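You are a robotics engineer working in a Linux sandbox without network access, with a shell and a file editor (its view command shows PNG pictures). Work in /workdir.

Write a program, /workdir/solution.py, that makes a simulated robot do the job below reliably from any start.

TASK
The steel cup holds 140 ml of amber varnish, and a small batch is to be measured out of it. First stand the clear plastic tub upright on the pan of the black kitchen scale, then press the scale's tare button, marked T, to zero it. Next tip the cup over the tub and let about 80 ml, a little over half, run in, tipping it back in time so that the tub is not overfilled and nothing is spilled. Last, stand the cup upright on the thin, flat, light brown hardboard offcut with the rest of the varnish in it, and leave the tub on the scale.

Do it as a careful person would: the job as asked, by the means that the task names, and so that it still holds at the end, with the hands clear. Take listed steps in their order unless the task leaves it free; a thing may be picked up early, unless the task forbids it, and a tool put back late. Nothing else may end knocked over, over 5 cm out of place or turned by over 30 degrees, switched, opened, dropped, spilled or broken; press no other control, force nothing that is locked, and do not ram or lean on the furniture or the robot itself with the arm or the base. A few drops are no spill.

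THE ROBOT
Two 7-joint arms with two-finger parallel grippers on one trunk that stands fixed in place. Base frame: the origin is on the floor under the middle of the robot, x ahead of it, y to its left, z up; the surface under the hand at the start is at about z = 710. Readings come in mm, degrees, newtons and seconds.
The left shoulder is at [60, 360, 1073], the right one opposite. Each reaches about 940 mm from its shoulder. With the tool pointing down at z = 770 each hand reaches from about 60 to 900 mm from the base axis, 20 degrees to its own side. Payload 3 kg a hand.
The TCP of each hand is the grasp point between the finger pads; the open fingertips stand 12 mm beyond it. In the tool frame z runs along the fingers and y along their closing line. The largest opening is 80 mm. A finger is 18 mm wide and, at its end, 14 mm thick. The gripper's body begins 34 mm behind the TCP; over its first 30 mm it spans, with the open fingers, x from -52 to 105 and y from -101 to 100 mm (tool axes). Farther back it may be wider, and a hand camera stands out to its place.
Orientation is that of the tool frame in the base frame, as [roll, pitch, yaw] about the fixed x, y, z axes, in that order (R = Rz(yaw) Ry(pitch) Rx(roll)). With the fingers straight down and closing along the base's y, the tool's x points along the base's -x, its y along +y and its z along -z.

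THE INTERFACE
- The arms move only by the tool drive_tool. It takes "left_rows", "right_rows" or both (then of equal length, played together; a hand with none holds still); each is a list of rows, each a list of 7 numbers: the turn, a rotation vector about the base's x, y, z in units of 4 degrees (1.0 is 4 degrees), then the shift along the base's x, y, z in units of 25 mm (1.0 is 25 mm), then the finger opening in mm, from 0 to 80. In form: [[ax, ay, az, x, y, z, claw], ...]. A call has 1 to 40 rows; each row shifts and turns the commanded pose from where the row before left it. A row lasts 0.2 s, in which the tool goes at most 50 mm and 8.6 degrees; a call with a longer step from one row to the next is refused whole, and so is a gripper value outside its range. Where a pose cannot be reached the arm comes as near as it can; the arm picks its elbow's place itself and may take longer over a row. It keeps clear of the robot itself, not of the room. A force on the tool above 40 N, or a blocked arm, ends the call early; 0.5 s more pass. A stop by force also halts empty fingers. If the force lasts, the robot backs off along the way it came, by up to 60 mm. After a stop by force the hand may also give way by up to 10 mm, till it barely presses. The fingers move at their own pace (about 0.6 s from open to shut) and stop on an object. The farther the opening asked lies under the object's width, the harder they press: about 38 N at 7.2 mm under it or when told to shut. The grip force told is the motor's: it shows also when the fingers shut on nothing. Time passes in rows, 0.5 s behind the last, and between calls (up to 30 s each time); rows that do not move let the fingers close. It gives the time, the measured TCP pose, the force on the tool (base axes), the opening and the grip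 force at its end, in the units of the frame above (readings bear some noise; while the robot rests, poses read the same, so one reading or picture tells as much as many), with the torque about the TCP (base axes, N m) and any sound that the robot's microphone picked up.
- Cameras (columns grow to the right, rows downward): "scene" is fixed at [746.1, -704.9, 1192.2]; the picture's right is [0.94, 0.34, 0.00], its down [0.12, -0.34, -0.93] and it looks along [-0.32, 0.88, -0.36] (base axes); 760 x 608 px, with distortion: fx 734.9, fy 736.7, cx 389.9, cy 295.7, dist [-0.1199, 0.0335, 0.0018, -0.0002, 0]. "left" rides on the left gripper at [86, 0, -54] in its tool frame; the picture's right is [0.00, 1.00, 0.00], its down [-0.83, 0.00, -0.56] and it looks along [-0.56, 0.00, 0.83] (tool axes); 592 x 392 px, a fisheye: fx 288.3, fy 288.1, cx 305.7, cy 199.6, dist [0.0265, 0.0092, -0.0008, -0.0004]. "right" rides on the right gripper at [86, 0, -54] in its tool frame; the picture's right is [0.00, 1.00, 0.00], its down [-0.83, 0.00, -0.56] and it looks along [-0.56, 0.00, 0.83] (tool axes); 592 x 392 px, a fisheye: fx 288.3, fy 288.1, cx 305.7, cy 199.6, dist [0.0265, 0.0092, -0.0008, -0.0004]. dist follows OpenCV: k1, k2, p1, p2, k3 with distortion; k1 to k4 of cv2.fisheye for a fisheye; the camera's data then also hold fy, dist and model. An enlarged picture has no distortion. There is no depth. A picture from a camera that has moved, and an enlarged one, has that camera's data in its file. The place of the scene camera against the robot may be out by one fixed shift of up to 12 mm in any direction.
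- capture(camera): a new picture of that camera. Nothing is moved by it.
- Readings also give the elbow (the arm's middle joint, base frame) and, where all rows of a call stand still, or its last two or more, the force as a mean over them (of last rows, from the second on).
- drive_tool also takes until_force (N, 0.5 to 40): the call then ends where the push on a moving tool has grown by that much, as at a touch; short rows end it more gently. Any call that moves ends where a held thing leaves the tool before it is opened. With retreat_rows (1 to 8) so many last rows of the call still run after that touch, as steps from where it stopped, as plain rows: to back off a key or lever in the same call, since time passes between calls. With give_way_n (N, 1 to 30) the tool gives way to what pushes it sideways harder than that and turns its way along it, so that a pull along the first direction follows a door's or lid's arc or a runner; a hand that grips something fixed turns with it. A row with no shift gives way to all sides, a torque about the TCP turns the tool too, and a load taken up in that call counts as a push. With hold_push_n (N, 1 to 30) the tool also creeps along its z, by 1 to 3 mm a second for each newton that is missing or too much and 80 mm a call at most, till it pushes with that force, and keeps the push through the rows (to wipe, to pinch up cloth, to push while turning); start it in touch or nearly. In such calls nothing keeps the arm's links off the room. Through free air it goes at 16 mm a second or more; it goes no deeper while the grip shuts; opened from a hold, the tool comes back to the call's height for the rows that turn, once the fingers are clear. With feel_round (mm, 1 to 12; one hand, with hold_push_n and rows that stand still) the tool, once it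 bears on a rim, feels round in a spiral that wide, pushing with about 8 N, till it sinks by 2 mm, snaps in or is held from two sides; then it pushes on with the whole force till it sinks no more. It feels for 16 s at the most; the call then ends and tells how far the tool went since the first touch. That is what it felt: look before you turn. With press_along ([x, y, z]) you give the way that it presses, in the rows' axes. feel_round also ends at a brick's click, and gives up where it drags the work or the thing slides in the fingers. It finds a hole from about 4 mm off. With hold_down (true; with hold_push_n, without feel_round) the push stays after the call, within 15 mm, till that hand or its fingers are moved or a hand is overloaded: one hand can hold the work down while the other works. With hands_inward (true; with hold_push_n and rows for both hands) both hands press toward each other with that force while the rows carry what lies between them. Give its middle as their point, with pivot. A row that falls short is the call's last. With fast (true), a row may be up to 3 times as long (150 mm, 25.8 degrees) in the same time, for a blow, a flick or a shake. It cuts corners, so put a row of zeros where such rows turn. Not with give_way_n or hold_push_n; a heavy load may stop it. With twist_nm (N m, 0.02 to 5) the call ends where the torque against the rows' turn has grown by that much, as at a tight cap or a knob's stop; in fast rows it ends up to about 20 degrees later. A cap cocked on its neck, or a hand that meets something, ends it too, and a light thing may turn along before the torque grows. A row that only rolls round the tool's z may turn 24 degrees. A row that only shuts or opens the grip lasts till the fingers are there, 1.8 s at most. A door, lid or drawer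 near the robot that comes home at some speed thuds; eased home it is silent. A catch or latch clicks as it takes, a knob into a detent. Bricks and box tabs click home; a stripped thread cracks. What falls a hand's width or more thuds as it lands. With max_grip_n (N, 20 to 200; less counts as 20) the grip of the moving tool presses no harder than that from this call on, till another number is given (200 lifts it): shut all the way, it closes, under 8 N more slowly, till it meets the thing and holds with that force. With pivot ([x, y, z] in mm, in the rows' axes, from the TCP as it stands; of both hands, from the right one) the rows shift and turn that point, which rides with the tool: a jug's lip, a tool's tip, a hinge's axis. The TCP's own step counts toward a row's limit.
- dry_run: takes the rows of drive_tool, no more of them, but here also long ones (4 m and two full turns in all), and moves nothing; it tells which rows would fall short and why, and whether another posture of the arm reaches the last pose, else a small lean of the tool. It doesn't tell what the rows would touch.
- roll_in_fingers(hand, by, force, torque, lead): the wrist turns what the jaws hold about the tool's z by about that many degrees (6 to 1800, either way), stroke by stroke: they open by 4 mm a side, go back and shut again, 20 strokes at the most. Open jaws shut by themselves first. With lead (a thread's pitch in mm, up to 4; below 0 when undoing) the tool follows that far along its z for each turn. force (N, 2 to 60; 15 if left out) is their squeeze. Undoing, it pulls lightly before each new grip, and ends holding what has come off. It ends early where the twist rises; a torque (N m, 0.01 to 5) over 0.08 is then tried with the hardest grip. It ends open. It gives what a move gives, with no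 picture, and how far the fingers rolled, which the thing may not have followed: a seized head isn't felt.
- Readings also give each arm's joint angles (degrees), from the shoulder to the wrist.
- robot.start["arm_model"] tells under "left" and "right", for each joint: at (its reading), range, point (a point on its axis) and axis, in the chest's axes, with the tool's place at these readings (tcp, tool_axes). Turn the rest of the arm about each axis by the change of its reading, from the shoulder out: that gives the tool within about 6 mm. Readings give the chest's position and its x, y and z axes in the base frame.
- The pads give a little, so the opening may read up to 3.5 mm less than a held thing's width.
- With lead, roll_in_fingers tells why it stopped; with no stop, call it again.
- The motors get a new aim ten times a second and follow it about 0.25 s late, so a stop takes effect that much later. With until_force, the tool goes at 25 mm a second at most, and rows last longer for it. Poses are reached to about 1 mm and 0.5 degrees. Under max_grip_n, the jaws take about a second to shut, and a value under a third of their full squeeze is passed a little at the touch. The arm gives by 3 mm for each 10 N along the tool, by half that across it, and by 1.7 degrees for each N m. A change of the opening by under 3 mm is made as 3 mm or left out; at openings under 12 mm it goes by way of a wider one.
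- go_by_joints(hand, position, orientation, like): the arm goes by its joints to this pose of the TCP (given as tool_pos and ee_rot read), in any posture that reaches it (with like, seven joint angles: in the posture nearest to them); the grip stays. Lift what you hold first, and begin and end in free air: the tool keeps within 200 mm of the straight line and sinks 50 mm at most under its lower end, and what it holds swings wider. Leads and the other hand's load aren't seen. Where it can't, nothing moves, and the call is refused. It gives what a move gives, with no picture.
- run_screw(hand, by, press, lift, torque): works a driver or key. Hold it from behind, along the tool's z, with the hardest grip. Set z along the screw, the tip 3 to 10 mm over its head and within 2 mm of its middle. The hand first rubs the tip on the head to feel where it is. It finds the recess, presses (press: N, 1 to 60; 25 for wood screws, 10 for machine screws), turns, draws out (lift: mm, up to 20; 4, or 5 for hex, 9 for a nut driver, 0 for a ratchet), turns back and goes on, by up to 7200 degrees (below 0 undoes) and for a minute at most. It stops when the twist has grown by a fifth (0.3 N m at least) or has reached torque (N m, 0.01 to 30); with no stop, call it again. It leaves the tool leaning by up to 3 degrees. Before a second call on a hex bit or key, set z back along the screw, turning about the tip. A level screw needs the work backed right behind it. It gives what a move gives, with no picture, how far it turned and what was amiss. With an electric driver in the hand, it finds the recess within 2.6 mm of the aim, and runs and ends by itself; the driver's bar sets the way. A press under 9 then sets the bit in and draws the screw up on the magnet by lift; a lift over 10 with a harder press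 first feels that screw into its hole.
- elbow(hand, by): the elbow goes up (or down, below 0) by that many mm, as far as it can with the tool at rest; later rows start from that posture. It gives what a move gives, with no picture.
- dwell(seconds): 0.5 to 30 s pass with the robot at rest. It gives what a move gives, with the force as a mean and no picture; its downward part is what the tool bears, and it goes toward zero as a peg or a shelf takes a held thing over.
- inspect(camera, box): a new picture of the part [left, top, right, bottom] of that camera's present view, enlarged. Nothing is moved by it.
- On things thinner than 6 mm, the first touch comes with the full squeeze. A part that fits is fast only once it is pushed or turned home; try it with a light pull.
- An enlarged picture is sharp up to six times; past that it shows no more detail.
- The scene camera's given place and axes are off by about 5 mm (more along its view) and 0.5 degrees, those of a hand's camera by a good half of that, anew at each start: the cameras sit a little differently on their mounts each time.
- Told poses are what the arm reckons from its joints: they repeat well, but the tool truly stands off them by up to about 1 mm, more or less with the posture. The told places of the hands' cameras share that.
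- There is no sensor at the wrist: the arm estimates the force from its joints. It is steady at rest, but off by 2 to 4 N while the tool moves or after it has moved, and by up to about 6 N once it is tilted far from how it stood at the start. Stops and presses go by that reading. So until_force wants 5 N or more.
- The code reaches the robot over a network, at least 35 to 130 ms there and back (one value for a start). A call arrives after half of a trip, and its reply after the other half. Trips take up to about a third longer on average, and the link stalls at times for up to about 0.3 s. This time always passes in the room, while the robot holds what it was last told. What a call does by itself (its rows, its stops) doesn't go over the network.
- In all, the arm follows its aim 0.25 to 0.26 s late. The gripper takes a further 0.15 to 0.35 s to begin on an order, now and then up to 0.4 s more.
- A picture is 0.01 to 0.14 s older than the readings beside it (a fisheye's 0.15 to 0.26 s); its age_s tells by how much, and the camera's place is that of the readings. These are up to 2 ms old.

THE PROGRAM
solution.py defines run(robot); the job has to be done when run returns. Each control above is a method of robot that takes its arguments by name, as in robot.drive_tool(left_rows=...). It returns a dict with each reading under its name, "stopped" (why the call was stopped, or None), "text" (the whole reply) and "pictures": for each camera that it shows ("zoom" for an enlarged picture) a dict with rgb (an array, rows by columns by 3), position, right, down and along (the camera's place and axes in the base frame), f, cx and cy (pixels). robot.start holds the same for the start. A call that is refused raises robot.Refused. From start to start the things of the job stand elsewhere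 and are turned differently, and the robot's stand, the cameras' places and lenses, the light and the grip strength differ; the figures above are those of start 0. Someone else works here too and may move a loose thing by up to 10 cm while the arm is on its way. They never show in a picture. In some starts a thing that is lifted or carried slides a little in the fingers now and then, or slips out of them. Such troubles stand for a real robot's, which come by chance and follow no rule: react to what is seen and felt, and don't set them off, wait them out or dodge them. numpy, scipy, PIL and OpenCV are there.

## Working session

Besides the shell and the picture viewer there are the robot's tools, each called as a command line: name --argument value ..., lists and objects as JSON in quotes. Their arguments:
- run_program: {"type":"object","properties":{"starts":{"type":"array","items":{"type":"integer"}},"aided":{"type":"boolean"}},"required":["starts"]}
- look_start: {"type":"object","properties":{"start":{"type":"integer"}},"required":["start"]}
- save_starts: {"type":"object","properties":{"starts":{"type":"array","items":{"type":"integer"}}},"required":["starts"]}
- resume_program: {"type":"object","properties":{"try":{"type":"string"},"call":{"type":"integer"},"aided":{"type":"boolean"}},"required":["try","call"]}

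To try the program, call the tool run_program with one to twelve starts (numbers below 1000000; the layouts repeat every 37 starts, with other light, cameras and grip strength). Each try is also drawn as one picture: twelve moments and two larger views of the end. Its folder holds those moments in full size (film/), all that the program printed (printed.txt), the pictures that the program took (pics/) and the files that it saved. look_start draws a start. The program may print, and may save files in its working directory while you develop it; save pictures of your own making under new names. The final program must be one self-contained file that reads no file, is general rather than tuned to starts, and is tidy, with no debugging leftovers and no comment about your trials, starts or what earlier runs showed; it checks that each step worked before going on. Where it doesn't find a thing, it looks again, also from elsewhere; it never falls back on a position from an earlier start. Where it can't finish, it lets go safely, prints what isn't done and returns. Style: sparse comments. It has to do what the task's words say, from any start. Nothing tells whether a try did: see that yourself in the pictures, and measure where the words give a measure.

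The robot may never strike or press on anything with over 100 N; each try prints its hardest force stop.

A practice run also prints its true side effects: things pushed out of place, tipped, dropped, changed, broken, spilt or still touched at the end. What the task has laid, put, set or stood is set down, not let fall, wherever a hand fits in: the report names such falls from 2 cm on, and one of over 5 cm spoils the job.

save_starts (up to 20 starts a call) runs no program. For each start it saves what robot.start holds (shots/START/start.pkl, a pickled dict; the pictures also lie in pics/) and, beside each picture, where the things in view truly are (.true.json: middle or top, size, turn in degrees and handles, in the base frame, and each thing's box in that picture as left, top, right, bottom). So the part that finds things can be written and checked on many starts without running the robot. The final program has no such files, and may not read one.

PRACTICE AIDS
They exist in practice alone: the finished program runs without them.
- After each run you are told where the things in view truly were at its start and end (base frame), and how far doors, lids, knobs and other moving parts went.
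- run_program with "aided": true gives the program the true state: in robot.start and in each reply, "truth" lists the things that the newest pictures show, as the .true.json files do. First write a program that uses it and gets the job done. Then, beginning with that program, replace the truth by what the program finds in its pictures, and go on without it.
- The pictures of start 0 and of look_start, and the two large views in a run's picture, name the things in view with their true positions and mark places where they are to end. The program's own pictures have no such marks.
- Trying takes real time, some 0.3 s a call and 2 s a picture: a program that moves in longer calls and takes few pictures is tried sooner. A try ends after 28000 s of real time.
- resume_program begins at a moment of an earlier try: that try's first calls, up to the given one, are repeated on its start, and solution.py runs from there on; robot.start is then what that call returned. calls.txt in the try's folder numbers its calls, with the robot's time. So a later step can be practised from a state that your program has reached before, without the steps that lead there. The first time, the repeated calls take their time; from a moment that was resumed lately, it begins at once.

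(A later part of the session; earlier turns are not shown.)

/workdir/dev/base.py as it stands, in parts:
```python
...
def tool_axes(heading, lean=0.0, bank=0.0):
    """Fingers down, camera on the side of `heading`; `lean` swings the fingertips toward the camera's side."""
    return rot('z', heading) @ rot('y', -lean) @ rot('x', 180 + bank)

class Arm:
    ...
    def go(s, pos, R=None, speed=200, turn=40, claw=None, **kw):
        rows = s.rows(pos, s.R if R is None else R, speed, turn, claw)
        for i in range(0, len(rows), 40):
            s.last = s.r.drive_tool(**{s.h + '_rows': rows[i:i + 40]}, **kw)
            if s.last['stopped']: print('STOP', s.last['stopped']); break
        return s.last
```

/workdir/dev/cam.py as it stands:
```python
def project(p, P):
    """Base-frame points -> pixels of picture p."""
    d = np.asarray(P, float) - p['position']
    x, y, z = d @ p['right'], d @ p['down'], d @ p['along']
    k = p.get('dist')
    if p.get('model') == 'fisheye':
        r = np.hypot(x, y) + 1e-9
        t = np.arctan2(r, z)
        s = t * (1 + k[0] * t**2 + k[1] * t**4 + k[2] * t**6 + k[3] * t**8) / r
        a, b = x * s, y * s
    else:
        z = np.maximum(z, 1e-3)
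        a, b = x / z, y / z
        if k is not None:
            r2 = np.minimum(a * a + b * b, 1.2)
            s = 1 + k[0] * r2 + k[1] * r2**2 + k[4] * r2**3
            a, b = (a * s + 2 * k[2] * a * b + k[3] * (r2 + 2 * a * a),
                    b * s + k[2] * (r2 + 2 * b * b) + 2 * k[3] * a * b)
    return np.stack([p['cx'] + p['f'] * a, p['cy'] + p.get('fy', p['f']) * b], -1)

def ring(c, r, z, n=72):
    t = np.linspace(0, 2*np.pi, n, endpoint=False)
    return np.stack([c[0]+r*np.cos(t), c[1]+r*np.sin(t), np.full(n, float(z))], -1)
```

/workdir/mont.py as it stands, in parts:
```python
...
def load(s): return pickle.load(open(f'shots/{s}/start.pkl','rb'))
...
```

View /tmp/a.jpg

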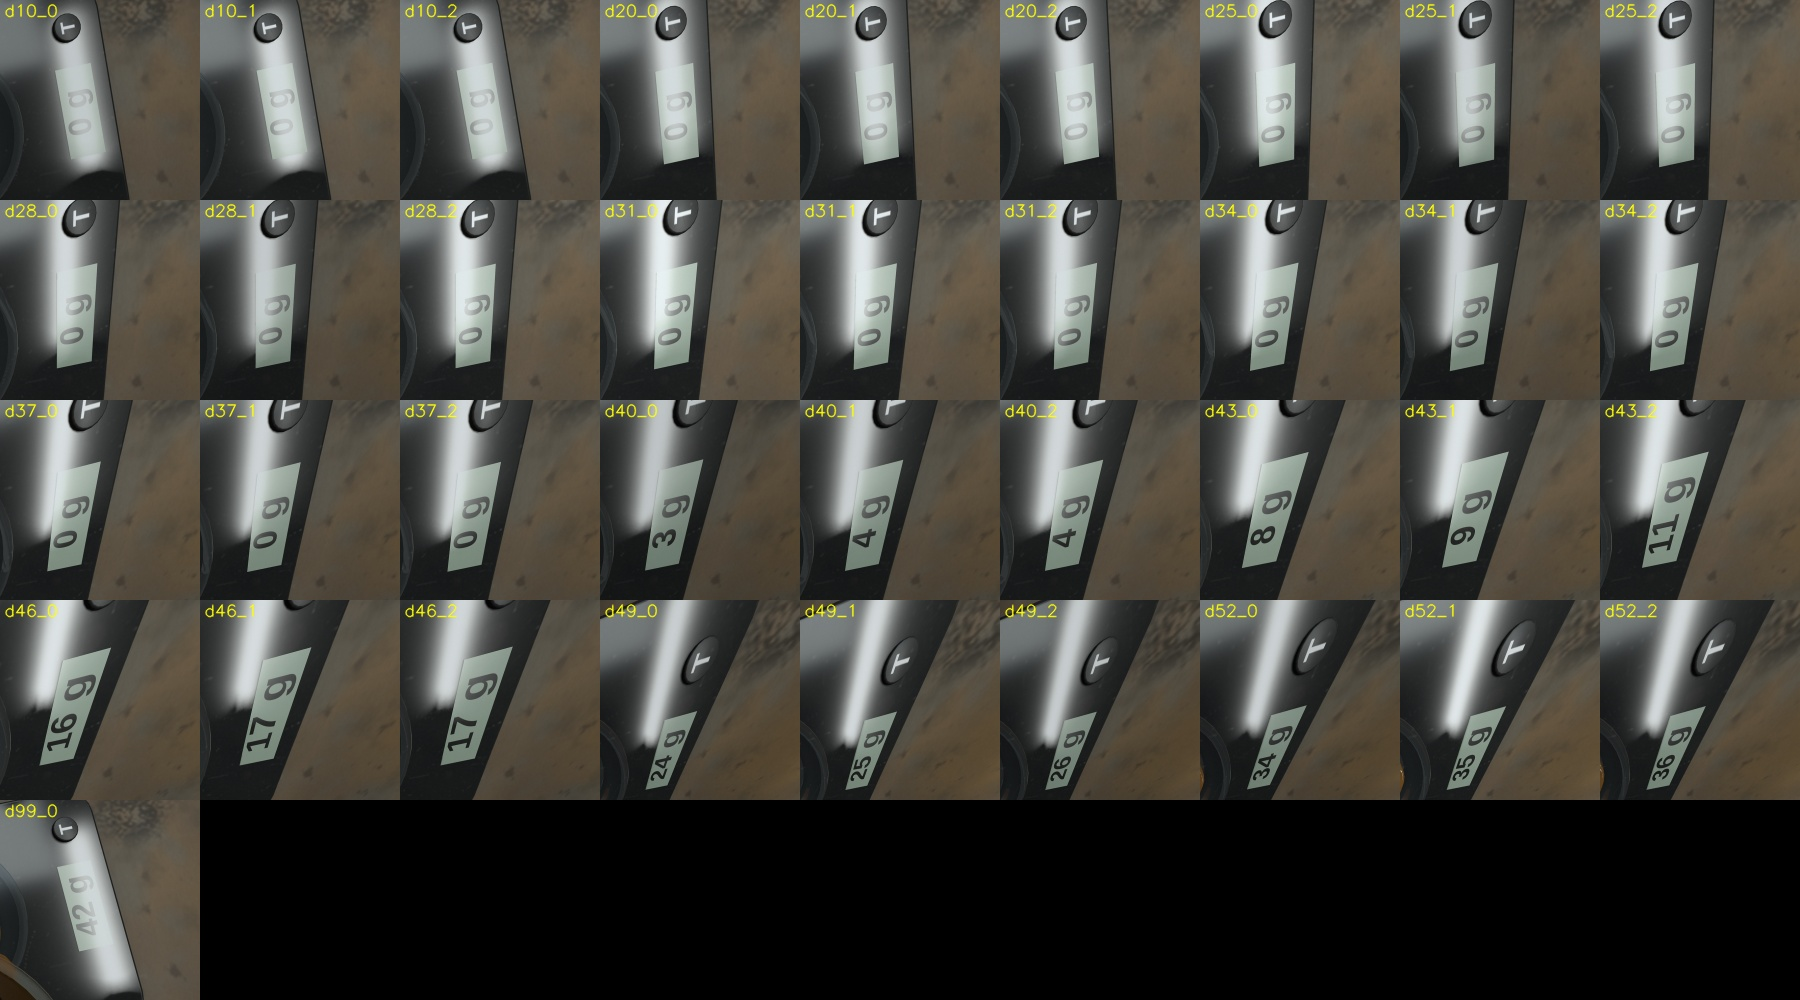

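View /tmp/b.jpg

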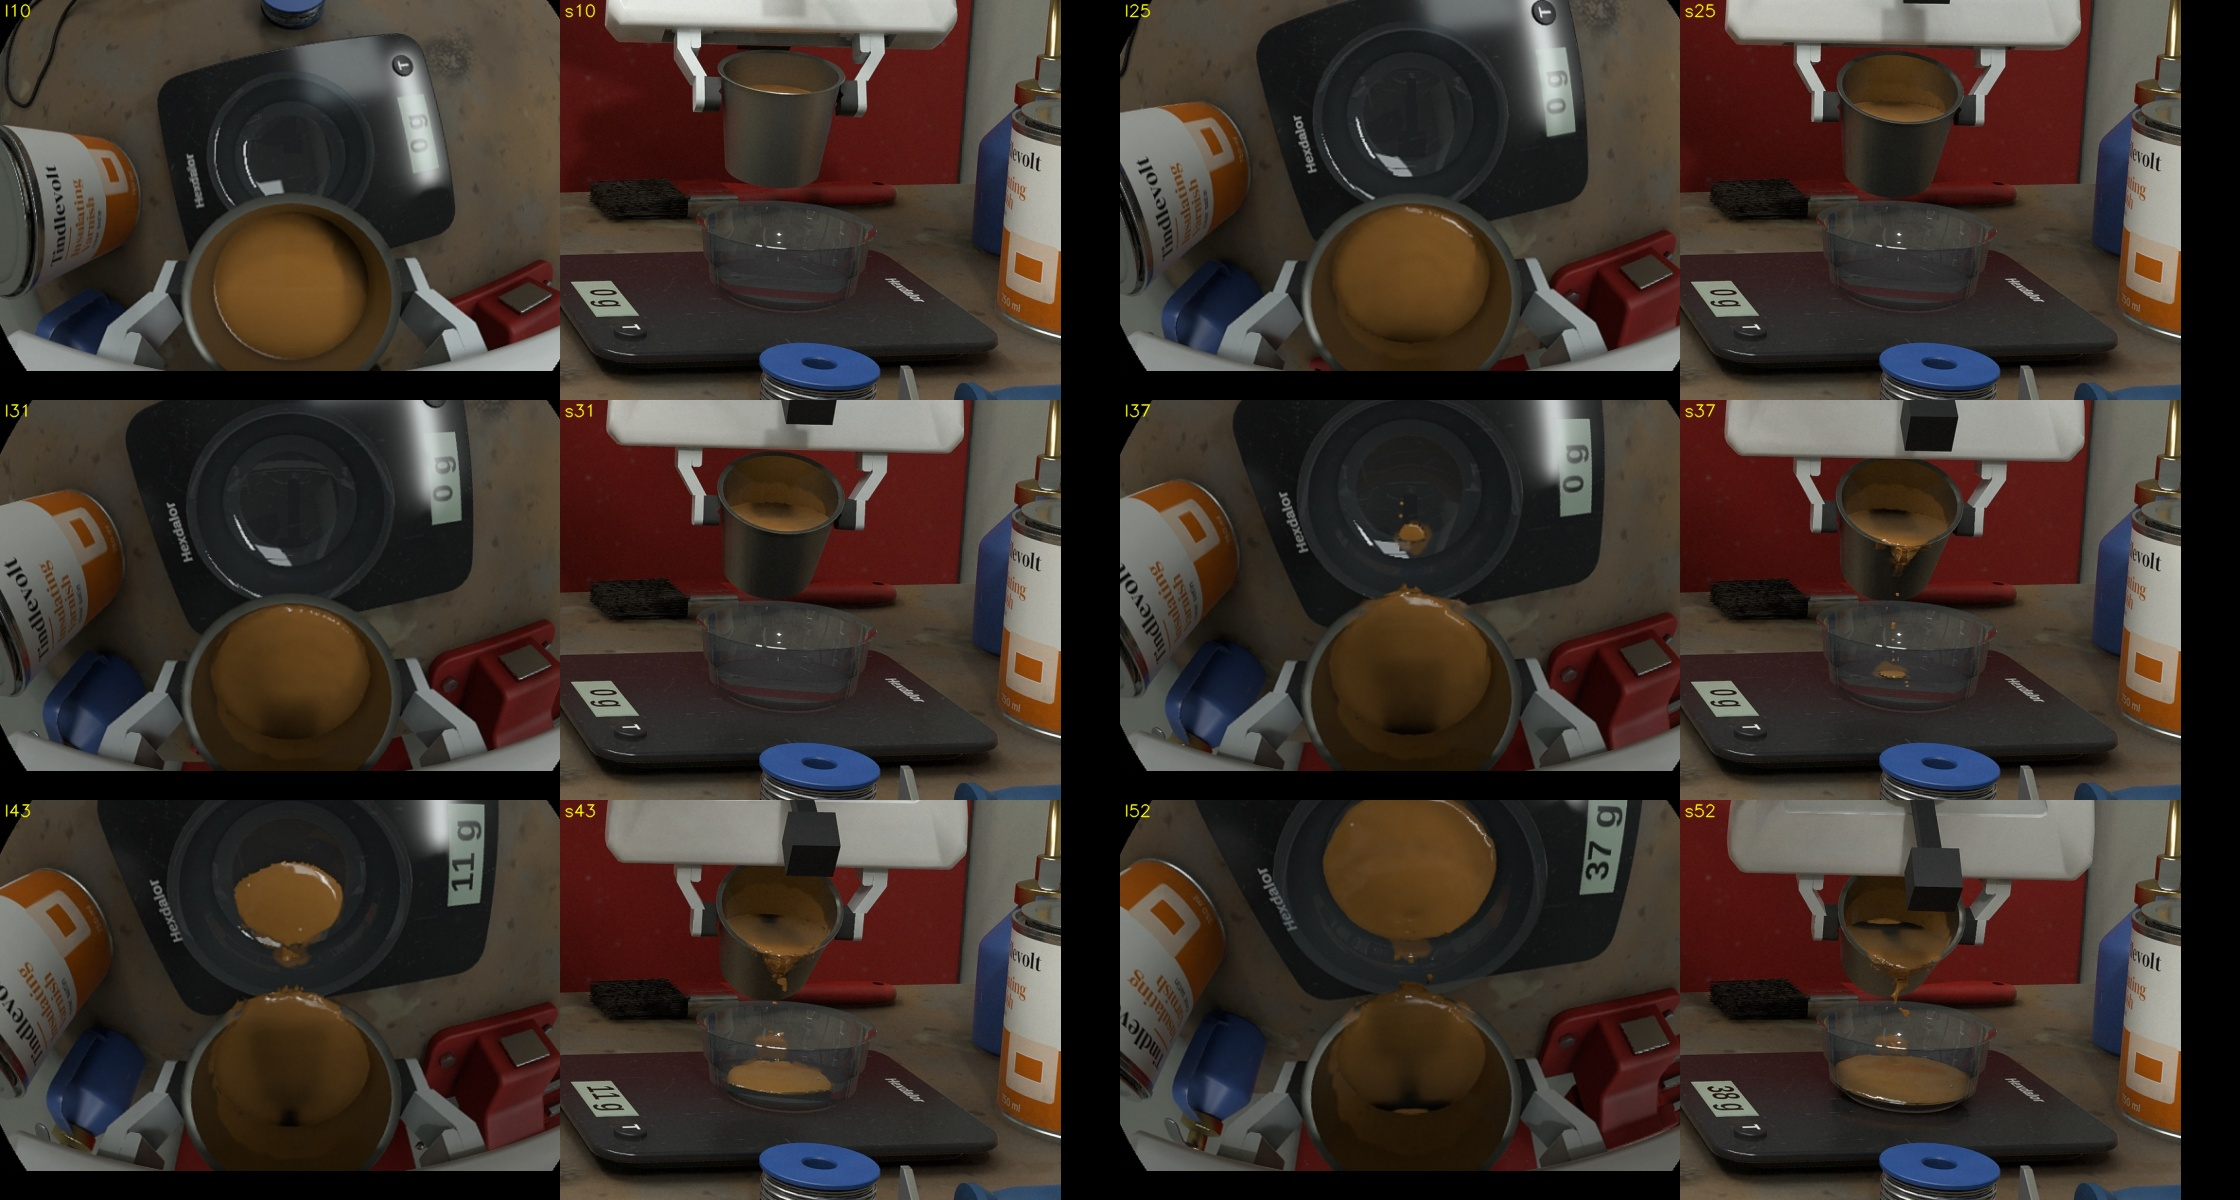

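```bash
cd /workdir; python3 - <<'E'
exec(open('dev/base.py').read())
np.set_printoptions(precision=2,suppress=True,linewidth=200)
for s in range(0,40,4):
    st=pickle.load(open(f'shots/{s}/start.pkl','rb'))
    for h in ['left','right']:
        p=st['pictures'][h]; R=Rot.from_euler('xyz',st[h+'_ee_rot'],degrees=True).as_matrix()
        print(s,h,R.T@(p['position']-st[h+'_tool_pos']),R.T@p['along'],p['f'],p['cx'],p['cy'],p['model'],p['rgb'].shape,p['rgb'].mean((0,1)))
E
cat > dev/e4.py <<'E'
def u(deg): return np.array([np.cos(np.radians(deg)),np.sin(np.radians(deg)),0.])
Z=np.array([0,0,1.])
def run(robot):
    T={t['name']:t for t in robot.start['truth']}
    L,R=Arm(robot,'left'),Arm(robot,'right')
    out={}
    def cap(tag,cam):
        r=robot.capture(camera=cam); p=r['pictures'][cam]; p['truth']=r['truth']; p['tool']=({'left':L,'right':R}[cam].pos,{'left':L,'right':R}[cam].R); out[tag]=p; return p
    def zoom(tag,cam,p,P,half):
        q=project(p,P); H,W=p['rgb'].shape[:2]
        b=[max(0,q[0]-half),max(0,q[1]-half),min(W,q[0]+half),min(H,q[1]+half)]
        r=robot.inspect(camera=cam,box=[int(v) for v in b]); out[tag]=r['pictures']['zoom']; out[tag]['truth']=r['truth']; return r
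    def cam_at(a,pos,Rm): a.go(np.array(pos)-Rm@[86,0,-54],Rm,speed=240,turn=42)
    for h in ['left','right']:
        out['start_'+h]=dict(robot.start['pictures'][h],truth=robot.start['truth'])
    cam_at(L,[380,170,1090],tool_axes(180,25)); cam_at(R,[500,-190,1090],tool_axes(180,25))
    cap('sl','left'); cap('sr','right')
    for p in out.values(): T.update({t['name']:t for t in p['truth']})
    tub=np.array(T['clear plastic tub']['centre']); tub[2]=0
    cup=np.array(T['steel varnish cup']['centre']); cup[2]=0
    btn=np.array(T['kitchen scale tare button']['centre']); btn[2]=0
    off=np.array(T['hardboard offcut']['centre']); off[2]=0
    disp=btn+[0,55,728]
    cam_at(L,[380,330,1090],tool_axes(180,10))
    p=cap('obsl','left'); zoom('obslz','left',p,disp,50)
    cam_at(R,disp+[-70,-40,220],tool_axes(180,5))
    p=cap('scale','right')
    side=230
    Rg=tool_axes(side-90,0,-7); g=tub+44*u(side)+742*Z
    R.go(g-110*Rg[:,2],Rg,claw=36,speed=240,turn=42); cap('tub','right')
    cam_at(R,disp+[-220,-220,250],tool_axes(225,-10))
    p=cap('obsr','right'); zoom('obsrz','right',p,disp,50)
    R.go([400,-380,1000],tool_axes(180,0),speed=240,turn=42)
    H=np.degrees(np.arctan2(cup[1]-360,cup[0]-60))-78
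    Rc=tool_axes(H,40); g=cup+757*Z-3*Rc[:,2]
    L.go(g-90*Rc[:,2]+20*Z,Rc,speed=240,turn=42); cap('cup','left')
    cam_at(L,off+[20,0,1000],tool_axes(200,25)); cap('off','left')
    pickle.dump(out,open('out.pkl','wb'))
E
cat dev/base.py dev/cam.py dev/e4.py > solution.py
```

```text
0 left [ 86.3    0.55 -54.4 ] [-0.56  0.    0.83] 288.3 305.7 199.6 fisheye (392, 592, 3) [105.92  88.82  76.21]
0 right [ 85.4   1.1 -54.2] [-0.56  0.    0.83] 288.3 305.7 199.6 fisheye (392, 592, 3) [116.01 102.26  80.87]
4 left [ 87.2    0.25 -54.35] [-0.56 -0.    0.83] 288.3 305.7 199.6 fisheye (392, 592, 3) [101.7   80.92  76.16]
4 right [ 86.8    1.25 -54.25] [-0.56 -0.    0.83] 288.3 305.7 199.6 fisheye (392, 592, 3) [104.17  95.78  86.96]
8 left [ 85.9  -0.4 -54.4] [-0.56  0.    0.83] 288.3 305.7 199.6 fisheye (392, 592, 3) [117.89  92.52  79.47]
8 right [ 87.   -1.1 -54.2] [-0.56 -0.    0.83] 288.3 305.7 199.6 fisheye (392, 592, 3) [134.26 121.99 103.26]
12 left [ 86.8  -0.4 -54.6] [-0.56 -0.    0.83] 288.3 305.7 199.6 fisheye (392, 592, 3) [116.44  94.09  84.71]
12 right [ 87.3   0.7 -54. ] [-0.56 -0.    0.83] 288.3 305.7 199.6 fisheye (392, 592, 3) [98.72 92.99 85.05]
16 left [ 85.6  -0.1 -54.4] [-0.56  0.    0.83] 288.3 305.7 199.6 fisheye (392, 592, 3) [91.77 70.67 59.36]
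16 right [ 85.89  -1.25 -54.15] [-0.56  0.    0.83] 288.3 305.7 199.6 fisheye (392, 592, 3) [101.62  88.68  70.99]
20 left [ 85.5   -0.35 -54.4 ] [-0.56 -0.    0.83] 288.3 305.7 199.6 fisheye (392, 592, 3) [110.76  94.96  83.48]
20 right [ 86.1  -1.2 -54.1] [-0.56 -0.    0.83] 288.3 305.7 199.6 fisheye (392, 592, 3) [101.5  100.98  91.33]
24 left [ 86.5   -0.75 -54.45] [-0.56  0.    0.83] 288.3 305.7 199.6 fisheye (392, 592, 3) [92.54 72.73 63.54]
24 right [ 87.5   -0.55 -54.2 ] [-0.56  0.    0.83] 288.3 305.7 199.6 fisheye (392, 592, 3) [136.28 117.    99.27]
28 left [ 86.6   -0.55 -54.3 ] [-0.56 -0.    0.83] 288.3 305.7 199.6 fisheye (392, 592, 3) [114.04  91.65  79.6 ]
28 right [ 87.2    0.35 -54.2 ] [-0.56 -0.    0.83] 288.3 305.7 199.6 fisheye (392, 592, 3) [113.05 105.53  93.52]
32 left [ 87.1    0.15 -54.75] [-0.56  0.    0.83] 288.3 305.7 199.6 fisheye (392, 592, 3) [82.82 67.27 59.68]
32 right [ 86.9    1.35 -54.5 ] [-0.56  0.    0.83] 288.3 305.7 199.6 fisheye (392, 592, 3) [93.5  85.13 73.53]
36 left [ 86.6  -0.8 -54.4] [-0.56  0.    0.83] 288.3 305.7 199.6 fisheye (392, 592, 3) [109.13  94.02  82.35]
36 right [ 87.71  -0.1  -54.45] [-0.56  0.    0.83] 288.3 305.7 199.6 fisheye (392, 592, 3) [109.69 103.39  88.72]
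```

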